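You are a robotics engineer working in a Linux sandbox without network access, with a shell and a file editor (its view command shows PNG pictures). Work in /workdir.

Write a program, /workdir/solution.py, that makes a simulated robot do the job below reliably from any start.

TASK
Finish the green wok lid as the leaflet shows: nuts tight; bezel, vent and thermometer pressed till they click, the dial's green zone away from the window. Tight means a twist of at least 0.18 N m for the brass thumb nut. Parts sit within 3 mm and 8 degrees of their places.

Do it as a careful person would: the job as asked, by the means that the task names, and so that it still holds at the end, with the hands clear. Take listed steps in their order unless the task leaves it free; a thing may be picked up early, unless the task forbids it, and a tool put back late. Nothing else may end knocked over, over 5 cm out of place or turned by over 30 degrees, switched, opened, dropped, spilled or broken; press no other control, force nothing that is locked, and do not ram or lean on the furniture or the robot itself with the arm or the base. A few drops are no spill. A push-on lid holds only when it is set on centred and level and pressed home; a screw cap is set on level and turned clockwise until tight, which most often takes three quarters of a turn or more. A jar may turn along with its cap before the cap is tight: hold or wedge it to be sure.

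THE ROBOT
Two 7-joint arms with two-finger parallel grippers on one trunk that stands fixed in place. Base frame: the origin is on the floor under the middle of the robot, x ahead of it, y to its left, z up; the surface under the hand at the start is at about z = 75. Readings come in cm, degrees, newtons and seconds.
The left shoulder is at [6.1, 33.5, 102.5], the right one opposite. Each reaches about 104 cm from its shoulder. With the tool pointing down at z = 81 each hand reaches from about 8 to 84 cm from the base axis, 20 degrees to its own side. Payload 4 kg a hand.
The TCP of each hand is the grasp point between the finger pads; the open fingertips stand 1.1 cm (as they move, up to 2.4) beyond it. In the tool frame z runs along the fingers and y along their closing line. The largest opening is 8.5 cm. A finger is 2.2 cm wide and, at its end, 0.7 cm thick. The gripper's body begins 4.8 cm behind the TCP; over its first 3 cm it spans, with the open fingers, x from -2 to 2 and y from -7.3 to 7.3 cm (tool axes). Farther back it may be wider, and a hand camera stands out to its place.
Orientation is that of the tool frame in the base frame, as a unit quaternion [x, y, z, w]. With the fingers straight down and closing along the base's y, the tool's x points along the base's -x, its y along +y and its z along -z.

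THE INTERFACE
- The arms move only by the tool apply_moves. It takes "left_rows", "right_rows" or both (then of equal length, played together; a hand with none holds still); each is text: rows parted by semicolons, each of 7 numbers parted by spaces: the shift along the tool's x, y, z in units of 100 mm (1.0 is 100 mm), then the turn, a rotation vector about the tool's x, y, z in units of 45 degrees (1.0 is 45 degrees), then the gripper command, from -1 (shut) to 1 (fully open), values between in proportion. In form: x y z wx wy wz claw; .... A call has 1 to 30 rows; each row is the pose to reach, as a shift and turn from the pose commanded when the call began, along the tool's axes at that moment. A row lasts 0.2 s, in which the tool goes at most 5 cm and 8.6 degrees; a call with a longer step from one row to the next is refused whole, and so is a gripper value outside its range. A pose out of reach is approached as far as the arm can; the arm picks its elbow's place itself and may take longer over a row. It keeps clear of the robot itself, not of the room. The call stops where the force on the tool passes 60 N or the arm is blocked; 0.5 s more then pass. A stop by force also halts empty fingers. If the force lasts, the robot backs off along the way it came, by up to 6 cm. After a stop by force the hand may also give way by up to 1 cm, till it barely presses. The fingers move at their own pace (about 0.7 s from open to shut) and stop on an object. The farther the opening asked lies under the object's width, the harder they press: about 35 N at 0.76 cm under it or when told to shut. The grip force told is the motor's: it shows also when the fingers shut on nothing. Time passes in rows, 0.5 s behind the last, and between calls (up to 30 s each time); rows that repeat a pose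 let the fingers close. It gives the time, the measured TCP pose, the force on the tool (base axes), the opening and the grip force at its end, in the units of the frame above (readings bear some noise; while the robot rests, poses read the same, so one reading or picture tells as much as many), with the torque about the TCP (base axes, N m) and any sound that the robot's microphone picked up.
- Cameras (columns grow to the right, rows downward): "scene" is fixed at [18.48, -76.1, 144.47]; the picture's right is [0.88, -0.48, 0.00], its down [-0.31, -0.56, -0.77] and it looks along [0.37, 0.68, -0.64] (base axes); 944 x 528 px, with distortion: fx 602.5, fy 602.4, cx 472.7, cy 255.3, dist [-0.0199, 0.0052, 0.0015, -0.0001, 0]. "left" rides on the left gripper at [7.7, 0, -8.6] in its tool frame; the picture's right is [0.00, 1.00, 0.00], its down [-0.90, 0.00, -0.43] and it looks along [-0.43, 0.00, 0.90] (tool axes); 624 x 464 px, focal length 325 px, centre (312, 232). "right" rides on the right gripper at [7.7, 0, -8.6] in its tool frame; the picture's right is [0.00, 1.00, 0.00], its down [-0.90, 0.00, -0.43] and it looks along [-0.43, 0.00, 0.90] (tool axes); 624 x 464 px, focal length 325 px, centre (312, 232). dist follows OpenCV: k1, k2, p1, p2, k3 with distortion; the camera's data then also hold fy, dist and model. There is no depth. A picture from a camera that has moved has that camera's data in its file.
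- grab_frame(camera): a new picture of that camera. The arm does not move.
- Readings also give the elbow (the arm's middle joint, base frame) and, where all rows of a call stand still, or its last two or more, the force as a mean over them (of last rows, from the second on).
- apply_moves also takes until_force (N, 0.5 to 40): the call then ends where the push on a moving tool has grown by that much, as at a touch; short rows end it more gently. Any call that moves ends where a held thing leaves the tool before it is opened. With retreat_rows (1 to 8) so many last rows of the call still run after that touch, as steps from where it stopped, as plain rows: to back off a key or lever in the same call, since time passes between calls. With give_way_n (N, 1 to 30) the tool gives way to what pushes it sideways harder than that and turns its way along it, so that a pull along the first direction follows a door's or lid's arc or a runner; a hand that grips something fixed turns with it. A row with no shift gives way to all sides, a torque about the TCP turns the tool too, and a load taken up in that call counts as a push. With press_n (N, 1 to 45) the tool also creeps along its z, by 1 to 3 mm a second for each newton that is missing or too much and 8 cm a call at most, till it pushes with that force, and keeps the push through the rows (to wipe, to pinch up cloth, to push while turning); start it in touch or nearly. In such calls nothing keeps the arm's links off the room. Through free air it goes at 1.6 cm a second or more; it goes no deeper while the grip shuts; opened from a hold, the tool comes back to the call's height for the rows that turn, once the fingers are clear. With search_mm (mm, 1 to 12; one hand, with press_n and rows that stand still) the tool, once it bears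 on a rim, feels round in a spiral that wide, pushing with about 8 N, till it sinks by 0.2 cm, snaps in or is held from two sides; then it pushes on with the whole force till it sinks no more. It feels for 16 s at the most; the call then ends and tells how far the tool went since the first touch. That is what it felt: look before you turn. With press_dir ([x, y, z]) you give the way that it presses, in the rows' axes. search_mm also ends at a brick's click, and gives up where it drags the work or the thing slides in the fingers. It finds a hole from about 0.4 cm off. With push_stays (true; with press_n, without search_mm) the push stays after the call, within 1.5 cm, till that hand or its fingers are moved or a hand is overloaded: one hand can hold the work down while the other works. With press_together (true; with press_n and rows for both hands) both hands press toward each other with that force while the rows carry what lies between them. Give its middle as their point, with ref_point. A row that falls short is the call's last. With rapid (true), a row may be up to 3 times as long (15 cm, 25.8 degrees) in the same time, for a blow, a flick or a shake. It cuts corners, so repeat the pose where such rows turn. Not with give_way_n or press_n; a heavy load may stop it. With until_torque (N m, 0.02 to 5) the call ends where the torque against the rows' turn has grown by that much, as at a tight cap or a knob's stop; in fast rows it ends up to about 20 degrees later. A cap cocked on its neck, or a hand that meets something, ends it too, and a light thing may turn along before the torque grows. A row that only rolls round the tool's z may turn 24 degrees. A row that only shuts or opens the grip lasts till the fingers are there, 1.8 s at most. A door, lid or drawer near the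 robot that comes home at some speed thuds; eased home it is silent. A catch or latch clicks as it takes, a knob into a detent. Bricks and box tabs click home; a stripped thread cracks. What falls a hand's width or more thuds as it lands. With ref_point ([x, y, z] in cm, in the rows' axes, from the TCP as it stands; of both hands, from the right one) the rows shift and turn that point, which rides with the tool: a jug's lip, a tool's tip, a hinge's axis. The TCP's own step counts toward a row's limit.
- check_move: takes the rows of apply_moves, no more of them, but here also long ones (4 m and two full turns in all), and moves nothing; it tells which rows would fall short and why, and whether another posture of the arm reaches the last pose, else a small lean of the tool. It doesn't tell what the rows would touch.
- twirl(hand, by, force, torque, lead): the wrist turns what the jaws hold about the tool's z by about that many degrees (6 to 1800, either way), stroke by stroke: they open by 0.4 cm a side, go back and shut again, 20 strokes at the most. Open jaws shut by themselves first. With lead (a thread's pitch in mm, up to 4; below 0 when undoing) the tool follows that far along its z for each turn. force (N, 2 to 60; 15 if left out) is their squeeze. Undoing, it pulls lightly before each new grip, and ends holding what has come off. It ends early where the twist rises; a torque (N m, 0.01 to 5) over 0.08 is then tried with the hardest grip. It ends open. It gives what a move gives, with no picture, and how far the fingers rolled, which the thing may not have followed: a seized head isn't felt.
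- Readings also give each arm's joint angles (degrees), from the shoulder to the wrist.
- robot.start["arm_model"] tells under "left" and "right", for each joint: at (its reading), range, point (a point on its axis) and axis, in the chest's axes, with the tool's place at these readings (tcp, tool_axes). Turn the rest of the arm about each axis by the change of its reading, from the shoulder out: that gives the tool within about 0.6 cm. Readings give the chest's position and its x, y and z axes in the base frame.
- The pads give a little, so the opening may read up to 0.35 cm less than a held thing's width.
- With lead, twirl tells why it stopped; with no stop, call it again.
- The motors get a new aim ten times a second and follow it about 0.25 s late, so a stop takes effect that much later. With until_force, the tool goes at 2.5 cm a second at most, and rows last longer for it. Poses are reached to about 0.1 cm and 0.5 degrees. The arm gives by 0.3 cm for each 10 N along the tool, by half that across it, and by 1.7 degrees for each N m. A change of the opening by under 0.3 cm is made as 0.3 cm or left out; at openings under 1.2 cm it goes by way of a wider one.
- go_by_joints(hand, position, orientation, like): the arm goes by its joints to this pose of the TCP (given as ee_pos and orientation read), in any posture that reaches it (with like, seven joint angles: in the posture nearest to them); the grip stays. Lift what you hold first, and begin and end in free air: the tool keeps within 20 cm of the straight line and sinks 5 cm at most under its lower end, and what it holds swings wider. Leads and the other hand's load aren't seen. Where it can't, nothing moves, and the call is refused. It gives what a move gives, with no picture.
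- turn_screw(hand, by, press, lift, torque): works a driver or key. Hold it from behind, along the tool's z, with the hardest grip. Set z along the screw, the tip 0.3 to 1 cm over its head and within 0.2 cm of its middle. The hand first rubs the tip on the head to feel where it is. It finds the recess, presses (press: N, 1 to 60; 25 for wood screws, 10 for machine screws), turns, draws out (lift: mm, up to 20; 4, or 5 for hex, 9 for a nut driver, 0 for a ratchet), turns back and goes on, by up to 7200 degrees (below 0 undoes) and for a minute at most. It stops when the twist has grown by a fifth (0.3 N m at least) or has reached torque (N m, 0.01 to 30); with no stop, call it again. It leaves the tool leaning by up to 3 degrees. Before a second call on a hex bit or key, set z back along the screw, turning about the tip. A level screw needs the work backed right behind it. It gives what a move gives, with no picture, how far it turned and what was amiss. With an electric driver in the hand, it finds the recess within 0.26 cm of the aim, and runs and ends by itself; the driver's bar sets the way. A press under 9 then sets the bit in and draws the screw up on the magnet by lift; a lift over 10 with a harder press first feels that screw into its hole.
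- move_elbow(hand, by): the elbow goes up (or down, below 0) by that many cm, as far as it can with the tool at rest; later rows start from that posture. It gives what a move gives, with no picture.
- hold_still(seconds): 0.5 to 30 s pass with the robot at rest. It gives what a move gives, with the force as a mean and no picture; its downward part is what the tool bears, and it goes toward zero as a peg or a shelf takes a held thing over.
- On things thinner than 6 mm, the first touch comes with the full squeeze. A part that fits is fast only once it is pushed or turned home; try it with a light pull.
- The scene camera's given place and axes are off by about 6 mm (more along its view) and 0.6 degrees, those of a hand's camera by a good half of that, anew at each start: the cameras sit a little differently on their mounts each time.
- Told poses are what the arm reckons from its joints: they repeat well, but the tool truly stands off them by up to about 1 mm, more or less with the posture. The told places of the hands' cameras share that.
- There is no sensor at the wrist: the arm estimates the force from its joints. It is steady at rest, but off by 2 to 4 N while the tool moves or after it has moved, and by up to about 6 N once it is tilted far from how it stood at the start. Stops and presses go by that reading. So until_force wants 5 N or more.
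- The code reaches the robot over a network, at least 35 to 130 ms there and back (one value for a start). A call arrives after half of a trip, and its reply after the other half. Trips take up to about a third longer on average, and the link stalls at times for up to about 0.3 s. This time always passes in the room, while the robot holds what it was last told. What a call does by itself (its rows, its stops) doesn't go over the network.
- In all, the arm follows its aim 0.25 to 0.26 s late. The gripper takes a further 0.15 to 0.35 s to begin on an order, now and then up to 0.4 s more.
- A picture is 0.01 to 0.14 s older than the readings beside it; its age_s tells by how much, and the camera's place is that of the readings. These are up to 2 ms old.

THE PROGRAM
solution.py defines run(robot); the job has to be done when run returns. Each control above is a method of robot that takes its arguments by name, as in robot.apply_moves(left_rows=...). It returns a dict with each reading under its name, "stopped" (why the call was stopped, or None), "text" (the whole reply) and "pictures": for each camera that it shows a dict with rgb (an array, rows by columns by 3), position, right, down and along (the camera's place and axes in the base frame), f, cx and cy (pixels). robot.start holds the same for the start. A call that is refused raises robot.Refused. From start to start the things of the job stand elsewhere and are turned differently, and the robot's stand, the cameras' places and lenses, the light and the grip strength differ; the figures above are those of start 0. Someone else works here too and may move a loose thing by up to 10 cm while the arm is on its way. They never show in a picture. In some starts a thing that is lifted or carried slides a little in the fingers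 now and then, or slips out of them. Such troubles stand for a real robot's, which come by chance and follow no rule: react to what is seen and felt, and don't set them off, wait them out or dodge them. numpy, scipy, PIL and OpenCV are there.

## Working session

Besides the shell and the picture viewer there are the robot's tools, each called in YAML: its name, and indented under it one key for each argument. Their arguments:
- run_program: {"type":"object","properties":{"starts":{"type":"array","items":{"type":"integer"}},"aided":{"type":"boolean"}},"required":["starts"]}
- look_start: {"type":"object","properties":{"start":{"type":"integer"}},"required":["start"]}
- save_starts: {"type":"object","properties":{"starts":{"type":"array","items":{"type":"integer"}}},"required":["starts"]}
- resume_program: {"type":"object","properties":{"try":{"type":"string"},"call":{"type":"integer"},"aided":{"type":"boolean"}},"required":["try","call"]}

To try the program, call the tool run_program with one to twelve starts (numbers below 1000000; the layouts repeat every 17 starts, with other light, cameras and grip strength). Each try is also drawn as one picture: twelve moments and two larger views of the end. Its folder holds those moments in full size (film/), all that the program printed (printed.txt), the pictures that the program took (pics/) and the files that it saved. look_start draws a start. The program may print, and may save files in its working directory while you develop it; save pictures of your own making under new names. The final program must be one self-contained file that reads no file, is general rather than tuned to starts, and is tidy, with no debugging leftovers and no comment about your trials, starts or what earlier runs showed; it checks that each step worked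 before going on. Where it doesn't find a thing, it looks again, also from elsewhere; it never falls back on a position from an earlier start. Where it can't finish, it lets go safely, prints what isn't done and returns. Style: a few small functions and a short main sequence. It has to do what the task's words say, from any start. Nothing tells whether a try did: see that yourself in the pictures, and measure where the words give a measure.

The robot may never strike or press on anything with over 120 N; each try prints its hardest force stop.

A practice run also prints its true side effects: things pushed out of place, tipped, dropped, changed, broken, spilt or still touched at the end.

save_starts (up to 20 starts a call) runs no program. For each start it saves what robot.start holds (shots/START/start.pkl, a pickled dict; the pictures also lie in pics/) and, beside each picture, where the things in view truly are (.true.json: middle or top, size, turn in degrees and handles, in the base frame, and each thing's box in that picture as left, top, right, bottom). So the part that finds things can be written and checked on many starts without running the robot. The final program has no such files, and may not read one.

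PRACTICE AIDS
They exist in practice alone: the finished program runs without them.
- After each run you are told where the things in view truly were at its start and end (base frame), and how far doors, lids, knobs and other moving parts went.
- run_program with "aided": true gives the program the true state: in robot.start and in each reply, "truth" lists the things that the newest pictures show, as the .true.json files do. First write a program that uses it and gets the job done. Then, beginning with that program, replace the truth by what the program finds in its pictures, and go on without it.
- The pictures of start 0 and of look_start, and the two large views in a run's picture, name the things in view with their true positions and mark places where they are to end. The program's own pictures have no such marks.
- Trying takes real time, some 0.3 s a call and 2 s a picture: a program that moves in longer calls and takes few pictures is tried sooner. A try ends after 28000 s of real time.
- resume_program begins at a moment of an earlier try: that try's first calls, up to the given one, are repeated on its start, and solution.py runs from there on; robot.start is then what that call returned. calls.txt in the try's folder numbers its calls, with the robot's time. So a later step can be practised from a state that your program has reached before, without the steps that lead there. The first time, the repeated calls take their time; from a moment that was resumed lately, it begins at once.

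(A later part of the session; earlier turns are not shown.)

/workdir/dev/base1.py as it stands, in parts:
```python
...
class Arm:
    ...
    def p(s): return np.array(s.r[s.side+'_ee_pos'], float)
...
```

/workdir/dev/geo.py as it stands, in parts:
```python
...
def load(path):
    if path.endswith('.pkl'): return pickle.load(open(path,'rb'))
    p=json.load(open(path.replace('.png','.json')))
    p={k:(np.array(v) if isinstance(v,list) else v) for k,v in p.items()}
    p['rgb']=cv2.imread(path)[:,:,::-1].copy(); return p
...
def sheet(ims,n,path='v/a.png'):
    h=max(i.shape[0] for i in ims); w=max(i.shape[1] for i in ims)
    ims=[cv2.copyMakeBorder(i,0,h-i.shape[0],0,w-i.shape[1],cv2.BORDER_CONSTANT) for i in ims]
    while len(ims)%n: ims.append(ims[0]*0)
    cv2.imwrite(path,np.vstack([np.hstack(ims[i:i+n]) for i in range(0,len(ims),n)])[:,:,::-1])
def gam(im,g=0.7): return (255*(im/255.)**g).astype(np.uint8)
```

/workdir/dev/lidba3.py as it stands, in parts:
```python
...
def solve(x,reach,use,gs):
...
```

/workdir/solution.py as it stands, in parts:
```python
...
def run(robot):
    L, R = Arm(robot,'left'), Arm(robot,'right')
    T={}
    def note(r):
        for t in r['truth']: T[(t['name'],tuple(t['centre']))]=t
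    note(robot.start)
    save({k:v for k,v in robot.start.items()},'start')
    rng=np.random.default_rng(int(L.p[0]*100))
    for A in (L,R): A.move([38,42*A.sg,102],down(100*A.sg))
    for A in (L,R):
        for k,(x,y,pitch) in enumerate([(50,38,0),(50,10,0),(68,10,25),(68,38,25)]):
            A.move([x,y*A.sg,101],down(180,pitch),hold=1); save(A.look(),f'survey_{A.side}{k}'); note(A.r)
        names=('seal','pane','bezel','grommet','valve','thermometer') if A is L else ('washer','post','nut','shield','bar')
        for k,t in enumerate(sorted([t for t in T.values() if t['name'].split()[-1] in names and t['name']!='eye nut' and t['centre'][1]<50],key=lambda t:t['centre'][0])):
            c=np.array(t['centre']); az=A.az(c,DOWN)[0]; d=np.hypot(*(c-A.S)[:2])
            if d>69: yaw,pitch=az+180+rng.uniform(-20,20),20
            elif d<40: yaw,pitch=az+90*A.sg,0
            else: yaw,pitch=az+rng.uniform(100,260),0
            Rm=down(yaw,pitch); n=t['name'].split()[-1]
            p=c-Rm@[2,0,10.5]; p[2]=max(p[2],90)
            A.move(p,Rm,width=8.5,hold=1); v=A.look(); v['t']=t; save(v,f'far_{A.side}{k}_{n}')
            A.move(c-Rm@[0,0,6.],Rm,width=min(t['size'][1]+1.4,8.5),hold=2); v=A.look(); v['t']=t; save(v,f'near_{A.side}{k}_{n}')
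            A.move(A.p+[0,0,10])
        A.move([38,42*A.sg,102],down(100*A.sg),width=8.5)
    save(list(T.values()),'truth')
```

View /workdir/v/a.png

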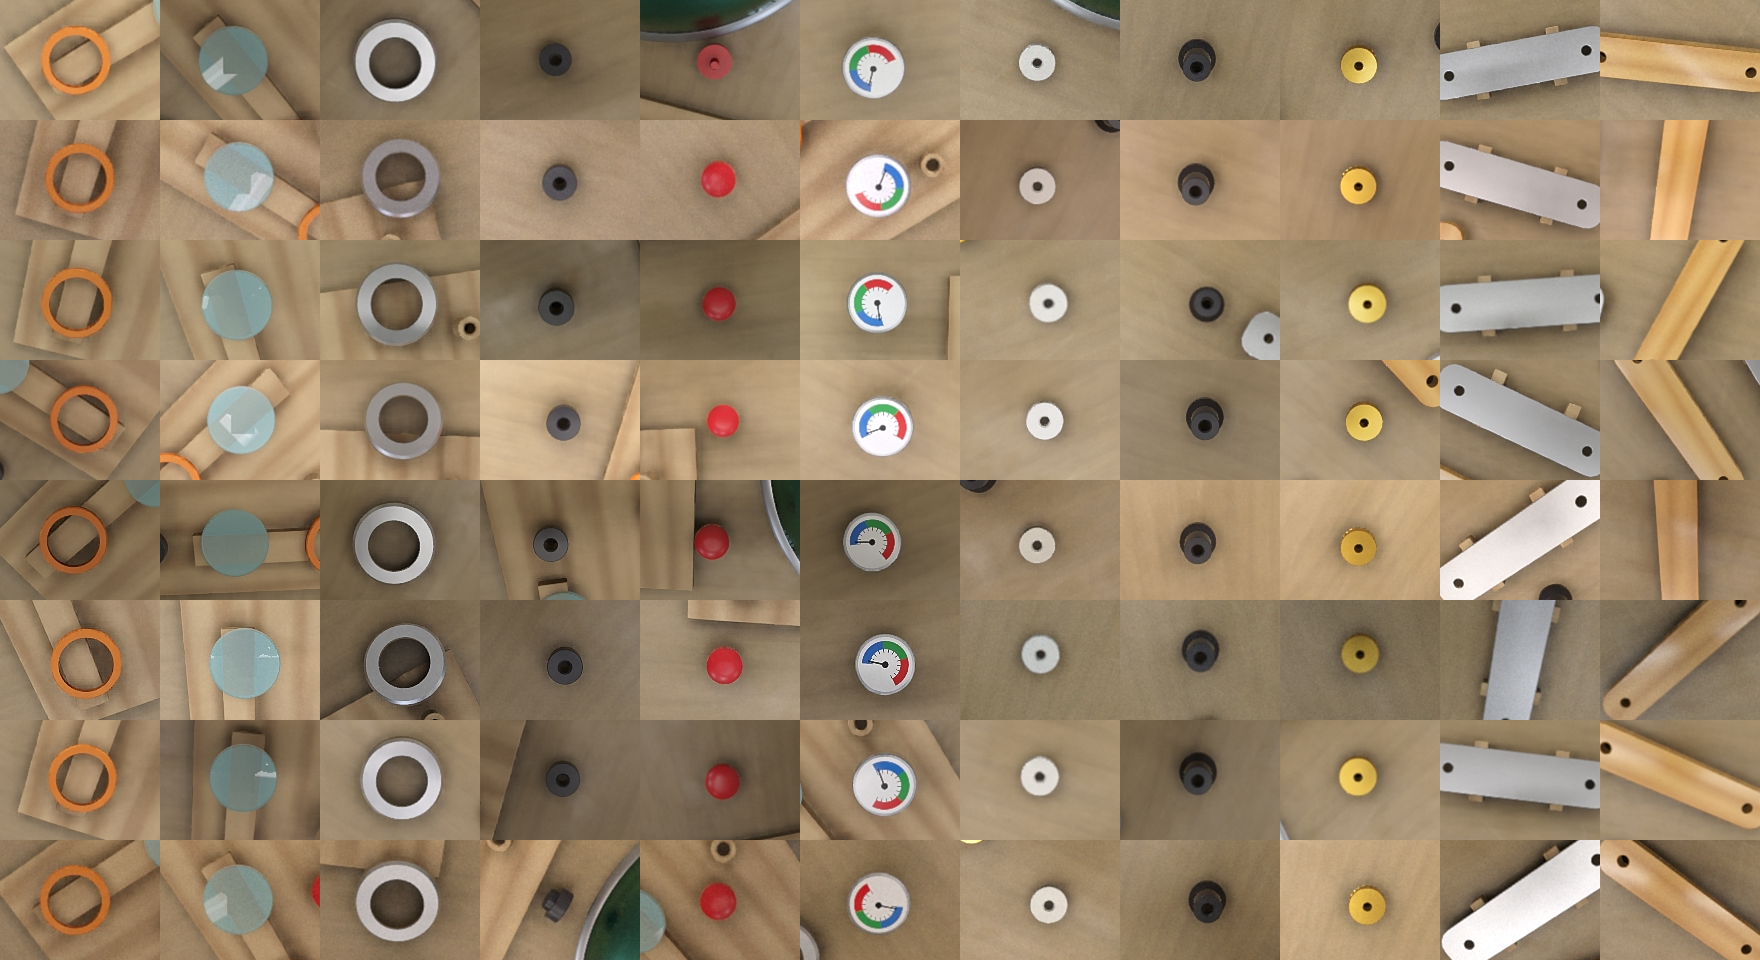

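View /workdir/v/b.png

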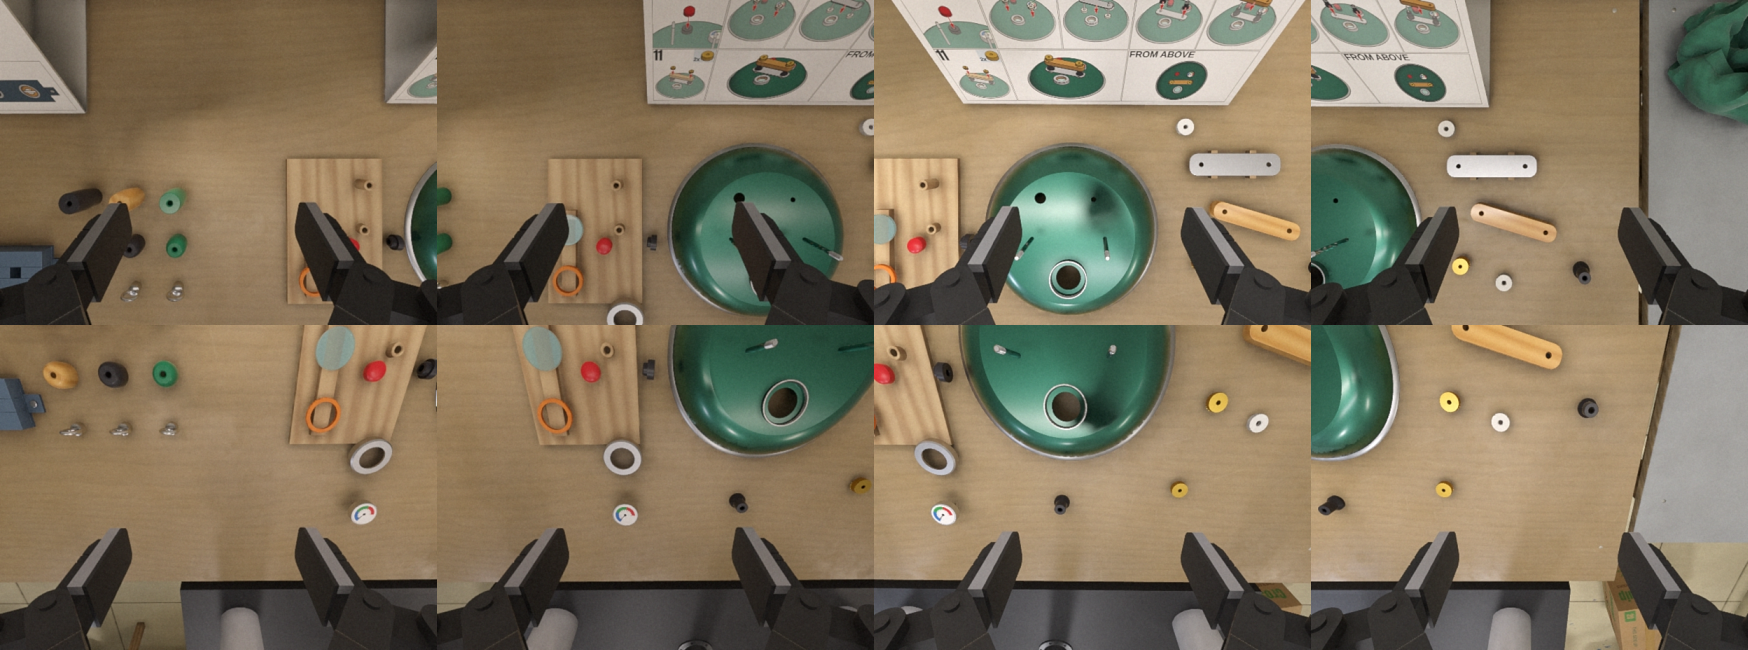

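```bash
cd /workdir; mkdir -p src; cat > src/a_geom.py <<'E'
"""Assembles the green wok lid in the order of its leaflet.

Parts are found by colour and then measured by fitting their outlines to the hand cameras' pictures. Each one is
gripped, measured again in the fingers, set on its place by sight and feel, and checked before the next is fetched.
Lengths are in cm, angles in degrees, poses are 4 x 4 matrices in the base frame.
"""
import itertools
from dataclasses import dataclass, field

import cv2
import numpy as np
from scipy.spatial.transform import Rotation

UP = np.array([0.0, 0.0, 1.0])


class Setback(Exception):
    """A step did not work out; it may be tried again."""


# ---------------------------------------------------------------- geometry

def turn(axis, degrees):
    return Rotation.from_rotvec(np.radians(degrees) * unit(np.asarray(axis, float))).as_matrix()


def pose(position=(0, 0, 0), axes=None):
    result = np.eye(4)
    result[:3, 3] = position
    if axes is not None:
        result[:3, :3] = axes
    return result


def shifted(start, by):
    return pose(by) @ start


def inverse(transform):
    return np.linalg.inv(transform)


def apply(transform, points):
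    return np.asarray(points, float) @ transform[:3, :3].T + transform[:3, 3]


def unit(vectors):
    return vectors / np.maximum(np.linalg.norm(vectors, axis=-1, keepdims=True), 1e-9)


def angle_between(a, b):
    return np.degrees(np.arccos(np.clip(np.sum(unit(a) * unit(b), axis=-1), -1, 1)))


def heading(vector):
    return np.degrees(np.arctan2(vector[1], vector[0]))


def wrapped(degrees):
    return (degrees + 180) % 360 - 180


def distance(a, b):
    """Level distance between two poses."""
    return np.linalg.norm(a[:2, 3] - b[:2, 3])


def levelled(transform):
    """The pose with its z turned straight up by the shortest way."""
    axis = transform[:3, 2]
    hinge = np.cross(axis, UP) if np.hypot(*axis[:2]) > 1e-6 else transform[:3, 0]
    return pose(transform[:3, 3], turn(hinge, angle_between(axis, UP)) @ transform[:3, :3])


def tool_axes(yaw, pitch=0.0):
    """Fingers down; yaw 180 has the camera ahead, and a positive pitch leans the fingertips toward the camera."""
    return turn(UP, yaw) @ np.diag([-1.0, 1.0, -1.0]) @ turn([0, 1, 0], pitch)


def tool_yaw(tool):
    return heading(tool[:3, 1]) - 90

E
cat > src/b_shapes.py <<'E'

# ---------------------------------------------------------------- shapes

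def ring_edges(centre, radius, count, contrast=0):
    """Rows of point, tangent and contrast (1: brighter inside, -1: darker inside, 0: either) round a level circle."""
    a = np.linspace(0, 2 * np.pi, count, endpoint=False)
    out = np.c_[np.cos(a), np.sin(a), np.zeros(count)]
    return np.c_[centre + radius * out, np.cross(UP, out), np.full(count, contrast)]


def line_edges(a, b, count, contrast=0):
    return np.c_[np.linspace(a, b, count), np.tile(np.subtract(b, a), (count, 1)), np.full(count, contrast)]


def moved_edges(transform, edges):
    return np.c_[apply(transform, edges[:, :3]), edges[:, 3:6] @ transform[:3, :3].T, edges[:, 6]]


class Solid:
    """A profile of (radius, height) points swept round the z axis, or round a rectangular core for a long part."""
    CELL = 0.02

    def __init__(self, profile, core=(0, 0), marks=None):
        self.profile, self.core = np.array(profile, float), np.array(core, float)
        self.marks = np.zeros((0, 7)) if marks is None else marks
        self.radius, self.height = self.profile.max(axis=0)
        self.span = np.linalg.norm(self.core) + self.radius
        self.sides = np.roll(self.profile, -1, axis=0) - self.profile
        self.normals = unit(self.sides[:, ::-1] * [1, -1])
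        self.section = np.zeros((int(self.height / self.CELL) + 3, int(self.radius / self.CELL) + 3), np.uint8)
        cv2.fillPoly(self.section, [np.round(self.profile / self.CELL + [0, 1]).astype(np.int32)], 1)
        self.out = ring_edges(0, 1, int(np.clip(20 * self.radius, 16, 80)))[:, :3]
        self.spine = np.sign(np.round(self.out, 6)) * np.append(self.core, 0)
        for side in (1, -1) if self.core.any() else ():
            flank = np.linspace([-core[0], side * core[1], 0], [core[0], side * core[1], 0], 18)[1:-1]
            self.spine = np.vstack([self.spine, flank])
            self.out = np.vstack([self.out, np.tile([0, side, 0], (len(flank), 1))])
        self.rings = self.spine + self.profile[:, :1, None] * self.out + self.profile[:, 1:, None] * UP

    def contains(self, points):
        radius = np.linalg.norm(np.maximum(np.abs(points[..., :2]) - self.core, 0), axis=-1)
        rows = np.clip(np.round(points[..., 2] / self.CELL + 1), 0, self.section.shape[0] - 1).astype(int)
        columns = np.minimum(np.round(radius / self.CELL), self.section.shape[1] - 1).astype(int)
        return self.section[rows, columns] > 0

    def hides(self, points, eye):
        steps = np.geomspace(0.07, np.hypot(2 * self.radius, self.height), 22)
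        return self.contains(points[:, None] + unit(eye - points)[:, None] * steps[:, None]).any(axis=1)

    def edges(self, eye):
        """The creases and outlines that are seen from a point."""
        faces = self.normals[:, :1, None] * self.out + self.normals[:, 1:, None] * UP
        before = np.roll(faces, 1, axis=0)
        seen, seen_before = [np.sum(f * (eye - self.rings), axis=2) > 0 for f in (faces, before)]
        crease = np.sum(faces * before, axis=2) < 0.88
        keep = ((seen != seen_before) | (seen & crease)) & (self.profile[:, :1] > 0)
        tangents = np.broadcast_to(np.cross(UP, self.out), self.rings.shape)
        found = [np.c_[self.rings[keep], tangents[keep], unit(faces + before)[keep]]]
        for corner, side, (out, up) in zip(self.profile, self.sides, self.normals):
            graze = (out * corner[0] - up * (eye[2] - corner[1])) / max(out * np.hypot(*eye[:2]), 1e-9)
            if abs(graze) < 0.97 and out > 0 and np.hypot(*side) > 0.2 and not self.core.any():
                along = corner + np.linspace(0.1, 0.9, int(np.hypot(*side) * 4) + 1)[:, None] * side
                for a in np.radians(heading(eye)) + np.array([1, -1]) * np.arccos(graze):
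                    plane = np.array([[np.cos(a), np.sin(a), 0], UP])
                    found.append(np.c_[along @ plane, np.tile(np.r_[side @ plane, [out, up] @ plane], (len(along), 1))])
        found = np.vstack(found)
        found = found[~self.hides(found[:, :3] + 0.04 * found[:, 6:], eye)]
        marks = self.marks if eye[2] > self.height else self.marks[:0]
        return np.vstack([np.c_[found[:, :6], np.zeros(len(found))], marks])


def stud_holes(radius, height):
    return np.vstack([ring_edges([x, 0, height], radius, 24, -1) for x in (-STUD_X, STUD_X)])


STUD_X = 5.2
SHAPES = {
    'seal': Solid([(1.8, 0), (2.22, 0), (2.3, 0.08), (2.3, 0.42), (2.22, 0.5), (1.8, 0.5)]),
    'pane': Solid([(0, 0), (2.3, 0), (2.3, 0.5), (0, 0.5)]),
    'bezel': Solid([(2.68, 0), (3, 0), (3, 1), (2.8, 1.2), (1.85, 1.2), (1.85, 0.9), (2.68, 0.9)]),
    'grommet': Solid([(0.38, 0), (0.65, 0), (0.78, 0.15), (0.78, 0.6), (1.2, 0.6), (1.2, 1.5), (0.48, 1.5), (0.38, 1.4)]),
    'valve': Solid([(0, 0), (0.23, 0), (0.33, 0.12), (0.33, 0.8), (1.2, 0.8), (1.2, 1.65), (0.8, 1.9), (0, 2)]),
    'thermometer': Solid([(0, 0), (0.2, 0), (0.3, 0.2), (0.3, 2.4), (2, 2.4), (2, 3.6), (0, 3.6)]),
    'washer': Solid([(0.33, 0.1), (0.42, 0), (1.3, 0), (1.3, 0.8), (0.42, 0.8), (0.33, 0.7)]),
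    'shield': Solid([(0, 0), (1.4, 0), (1.4, 0.3), (0, 0.3)], (5.6, 0.3), stud_holes(0.36, 0.3)),
    'post': Solid([(0.33, 0), (1.35, 0), (1.35, 0.5), (0.95, 1.05), (0.95, 2.8), (0.44, 2.8), (0.33, 2.7)]),
    'bar': Solid([(0, 0), (1.3, 0), (1.3, 1.6), (0, 1.6)], (5.6, 0.1), stud_holes(0.36, 1.6)),
    'nut': Solid([(0.3, 0), (0.9, 0), (0.9, 0.3), (1.28, 0.3), (1.28, 1.3), (0.3, 1.3)]),
}

E
cat > src/c_camera.py <<'E'

# ---------------------------------------------------------------- the gripper and its camera

MOUNT = pose([7.7, 0, -8.6], turn([0, 1, 0], -25.5) @ turn(UP, 90))
PAD_LENGTH, PAD_HALF_WIDTH, FULL_OPENING = 3.74, 1.1, 8.5


def fingertip(opening):
    """How far the fingertips stand beyond the TCP."""
    return np.interp(opening, [0, 2.44, 3.44, 4.64, 6.04, 7.3, 8.52], [2.4, 2.39, 2.32, 2.17, 1.88, 1.54, 1.1])


def finger_thickness(behind_tip):
    return np.interp(behind_tip, [0.6, 1.5, 3.7, 4.6, 7.0], [0.7, 1.45, 1.9, 3.1, 4.0])


def pad_edges(opening):
    """The edges of the finger pads and of the bright strips on their flanks, in the tool frame."""
    x, y, tip = PAD_HALF_WIDTH, opening / 2, fingertip(opening)
    inner, outer, root = y + 0.146, y + 0.66, tip - PAD_LENGTH
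    one = np.vstack([line_edges((x, inner, tip - 0.6), (x, inner, root + 0.1), 14, 1),
                     line_edges((x, outer, root + 0.1), (x, outer, tip - 0.6), 14, 1),
                     line_edges((x, inner + 0.08, root), (x, outer - 0.08, root), 5, 1),
                     line_edges((-x, y, tip - 0.6), (-x, y, root + 0.3), 12),
                     line_edges((-0.55, y, tip), (0.55, y, tip), 6),
                     line_edges((0.88, y + 0.1, tip - 0.03), (0.88, outer - 0.1, tip - 0.03), 4)])
    return np.vstack([one, one * [1, -1, 1, 1, -1, 1, -1]])


class View:
    """A picture of a hand camera, with the pose of its tool and the opening of its fingers."""

    def __init__(self, picture, tool, mount, opening):
        self.rgb = cv2.GaussianBlur(picture['rgb'].astype(np.float32), (0, 0), 0.6)
        self.focal, self.centre = picture['f'], np.array([picture['cx'], picture['cy']])
        self.tool, self.mount, self.opening = tool, mount, opening
        self.camera = tool @ mount
        self.eye, self.axes = self.camera[:3, 3], self.camera[:3, :3]

    def project(self, points):
        local = (points - self.eye) @ self.axes
        return self.centre + self.focal * local[..., :2] / np.maximum(local[..., 2:], 0.1)

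    def point_at(self, pixels, height):
        """Where the rays through these pixels reach a height."""
        flat = (np.asarray(pixels, float) - self.centre) / self.focal
        rays = flat @ self.axes[:, :2].T + self.axes[:, 2]
        return self.eye + rays * (height - self.eye[2]) / np.minimum(rays[..., 2:], -0.05)

    def shows(self, points):
        """Which points lie in the picture and are not behind a finger."""
        pixels = self.project(points)
        framed = np.all((pixels > 3) & (pixels < np.array(self.rgb.shape[1::-1]) - 4), axis=-1)
        eye = self.mount[:3, 3]
        rays = apply(inverse(self.tool), points) - eye
        planes = np.array([2.0, 1.5, 1.15, 0.6, 0, -0.6, -1.15])
        share = (planes - eye[0]) / np.minimum(rays[..., :1], -1e-6)
        behind_tip = fingertip(self.opening) - (eye[2] + share * rays[..., 2:])
        aside = np.abs(eye[1] + share * rays[..., 1:2]) - self.opening / 2
        blocked = (share < 1) & (behind_tip > np.where(planes > 1.2, PAD_LENGTH, -0.1))
        blocked &= (aside > np.where(share > 0.9, 0.15, -0.08)) & (aside < finger_thickness(behind_tip) + 0.1)
        return framed & ~blocked.any(axis=-1)

    def sample(self, image, pixels):
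        pixels = pixels.astype(np.float32)
        return cv2.remap(image, pixels[..., 0], pixels[..., 1], cv2.INTER_CUBIC, borderMode=cv2.BORDER_REPLICATE)

    def trace(self, edges):
        """The pixels of edge points, and the edges' normals there."""
        pixels = self.project(edges[:, :3])
        along = unit(self.project(edges[:, :3] + 0.01 * unit(edges[:, 3:6])) - pixels)
        return pixels, along[:, ::-1] * [1, -1]

    def steps_across(self, edges, reach):
        """For each edge point the offset in pixels to the clearest step nearby, its strength, and the normal."""
        pixels, normals = self.trace(edges)
        offsets = np.arange(-reach - 1, reach + 1.01, 0.5)
        colours = self.sample(self.rgb, pixels[:, None] + normals[:, None] * offsets[:, None])
        change, offsets = colours[:, 2:] - colours[:, :-2], offsets[1:-1]
        signed = np.maximum(0, 1.7 * edges[:, 6:] * change.mean(axis=2))
        strength = np.where(edges[:, 6:] == 0, np.linalg.norm(change, axis=2), signed)
        left, middle, right = strength[:, :-2], strength[:, 1:-1], strength[:, 2:]
        peaks = np.where((middle >= left) & (middle >= right), middle, 0)
        best = np.argmax(peaks * np.exp(-(offsets[1:-1] / reach) ** 2), axis=1)
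        left, middle, right = (a[np.arange(len(best)), best] for a in (left, peaks, right))
        fine = np.clip(0.25 * (left - right) / np.minimum(left - 2 * middle + right, -1e-6), -0.5, 0.5)
        return offsets[1:-1][best] + fine, middle, normals


def visible_edges(shape, where, view):
    edges = moved_edges(where, shape.edges(apply(inverse(where), view.eye)))
    return edges[view.shows(edges[:, :3])]


def fit(shape, guess, views, slack, reaches=(4, 3, 2, 2), basis=np.eye(3), start=None):
    """Lays a shape's edges on those of the pictures. Gives its pose and the share of its edges that were met.

    slack holds how far the pose may be off the guess: three shifts and three turns, along the basis' axes.
    """
    where = guess if start is None else start
    spread = np.kron(np.eye(2), basis) * np.r_[slack[:3], np.radians(slack[3:])]
    prior = np.linalg.inv(spread @ spread.T)
    met = 0.0
    for reach in reaches:
        pivot = where[:3, 3]
        gone = np.r_[pivot - guess[:3, 3], Rotation.from_matrix(where[:3, :3] @ guess[:3, :3].T).as_rotvec()]
        normal_matrix, pull, hits = prior.copy(), -prior @ gone, []
        for view in views:
            edges = visible_edges(shape, where, view)
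            if len(edges) < 8:
                continue
            offsets, strength, normals = view.steps_across(edges, reach)
            local = (edges[:, :3] - view.eye) @ view.axes
            depth = local[:, 2:]
            slope = np.c_[normals, -np.sum(normals * local[:, :2] / depth, axis=1)] * view.focal / depth @ view.axes.T
            jacobian = np.c_[slope, np.cross(edges[:, :3] - pivot, slope)]
            clear = strength ** 2 / (strength ** 2 + 12.0 ** 2)
            weights = clear / (1 + (offsets / (0.3 * reach)) ** 2)
            normal_matrix += jacobian.T @ (jacobian * weights[:, None])
            pull += jacobian.T @ (weights * offsets)
            hits.append(clear * np.exp(-offsets ** 2))
        if not hits:
            return where, 0.0
        step = np.linalg.solve(normal_matrix, pull)
        where = pose(pivot + step[:3], Rotation.from_rotvec(step[3:]).as_matrix() @ where[:3, :3])
        met = np.concatenate(hits).mean()
    return where, met


class Pads:
    def __init__(self, opening):
        self.lines = pad_edges(opening)

    def edges(self, eye):
        return self.lines


def calibrate(picture, opening):
    """How the camera really sits on the tool, from the fingers in its picture; and how well they were met."""
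    view, pads = View(picture, pose(), MOUNT, opening), Pads(opening)
    view.shows = lambda points: np.ones(len(points), bool)
    soft = cv2.GaussianBlur(view.rgb[..., 2], (0, 0), 1.5)
    shifts = np.array(list(itertools.product(np.arange(-1.3, 1.31, 0.1), repeat=3)))
    pixels, normals = view.project(pads.lines[:, :3] + shifts[:, None]), view.trace(pads.lines)[1]
    change = view.sample(soft, pixels + normals / 2) - view.sample(soft, pixels - normals / 2)
    score = np.minimum(np.where(pads.lines[:, 6] == 0, np.abs(change), pads.lines[:, 6] * change), 6).mean(axis=1)
    tool, met = fit(pads, pose(), [view], [0.5] * 3 + [0.3] * 3, (4, 3, 2, 2, 2), start=pose(shifts[score.argmax()]))
    return inverse(tool) @ MOUNT, met

E
cat > dev/lib.py <<'E'
import sys, glob, pickle, types, time
sys.path.insert(0,'/workdir/dev')
import geo
from geo import load, sheet, gam
for f in sorted(glob.glob('/workdir/src/[a-y]_*.py')): exec(compile(open(f).read(),f,'exec'))
np.set_printoptions(precision=3, suppress=True, linewidth=170)
def mounts(start):
    return {s:calibrate(start['pictures'][s],start[s+'_opening'])[0] for s in ('left','right')}
def view_of(p,M,side=None):
    if 'p' in p: tool=pose(p['p'],p['R'])
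    else: tool=pose(p['position'],np.c_[p['right'],p['down'],p['along']])@inverse(MOUNT)
    v=View(p,tool,M[p.get('side',side)],p.get('w',8.5)); v.raw=p['rgb']; return v
def crop(v,X,hw,hh,z,items=(),g=.7):
    u=np.round(v.project(np.asarray(X,float))).astype(int); im=cv2.copyMakeBorder(v.raw,300,300,300,300,0); u=np.clip(u,-100,700)
    c=gam(cv2.resize(im[300+u[1]-hh:300+u[1]+hh,300+u[0]-hw:300+u[0]+hw],None,fx=z,fy=z,interpolation=cv2.INTER_CUBIC),g)
    for sh,T in items:
        for q in v.project(visible_edges(sh,T,v)[:,:3]): cv2.circle(c,tuple(np.round((q-u+[hw,hh]+.5)*z-.5).astype(int).tolist()),1 if z>2.2 else 0,(255,0,255),-1)
    return c
E
cat > dev/side.py <<'E'
from lib import *
S={i:pickle.load(open(f'shots/{i}/start.pkl','rb')) for i in (0,13)}
M={i:mounts(s) for i,s in S.items()}
ims=[]
for f,side,n,c,ax in [('4_start0/washer_s','right','washer',[52.8,-27.4,75],None),('4_start0/nut_s','right','nut',[53.6,-39.9,75],None),('4_start0/post_s','right','post',[47.7,-43.6,75],None),
   ('4_start0/valve_s','left','valve',[60.6,7.8,77],turn([1,0,0],180)),('4_start0/grom_s','left','grommet',[86.7,28.9,75],None),('3_start13/valve_s','left','valve',[58.4,17.8,75.8],None),
   ('3_start13/grom_t','left','grommet',[58.7,11.25,76.2],turn([1,0,0],90)),('4_start0/seal_s','left','seal',[57.8,23.8,76.8],None),('4_start0/bezel_s','left','bezel',[63.9,33.5,75],None),('4_start0/shield_s','right','shield',[75.8,-31.5,76.2],turn(UP,90)),('4_start0/bar_s','right','bar',[62.8,-36.2,75],turn(UP,125)),('3_start13/thermo_t','left','thermometer',[38.2,14.6,75],None)]:
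    v=view_of(load(f'runs/00{f}.pkl'),M[13 if 'start13' in f else 0],side); sh=SHAPES[n]
    T,q=fit(sh,pose(c,ax),[v],[.1,.1,.05,.3,.3,1 if 'grom_t' not in f else 10],(8,6,4,3,2,2)); print(n,T[:3,3],round(q,2))
    z={'seal':2.5,'bezel':2,'shield':2,'bar':2,'thermometer':3}.get(n,3.2)
    ims.append(crop(v,apply(T,[4 if n in('bar','shield') else 0,0,sh.height/2]),int(230/z),int(190/z),z,[(sh,T)])[::-1,::-1])
sheet(ims,4)
E
python3 dev/side.py
```

```text
washer [ 52.856 -27.409  74.937] 0.66
nut [ 53.637 -39.89   74.972] 0.57
post [ 47.716 -43.641  74.934] 0.56
valve [60.518  7.776 76.981] 0.63
grommet [86.669 28.864 74.973] 0.64
valve [58.542 17.653 75.799] 0.58
grommet [58.817 11.206 76.187] 0.45
seal [57.72  23.782 76.773] 0.84
bezel [63.928 33.446 74.988] 0.62
shield [ 75.786 -31.51   76.148] 0.58
bar [ 62.796 -36.186  74.918] 0.67
thermometer [38.2   14.574 74.953] 0.2
```

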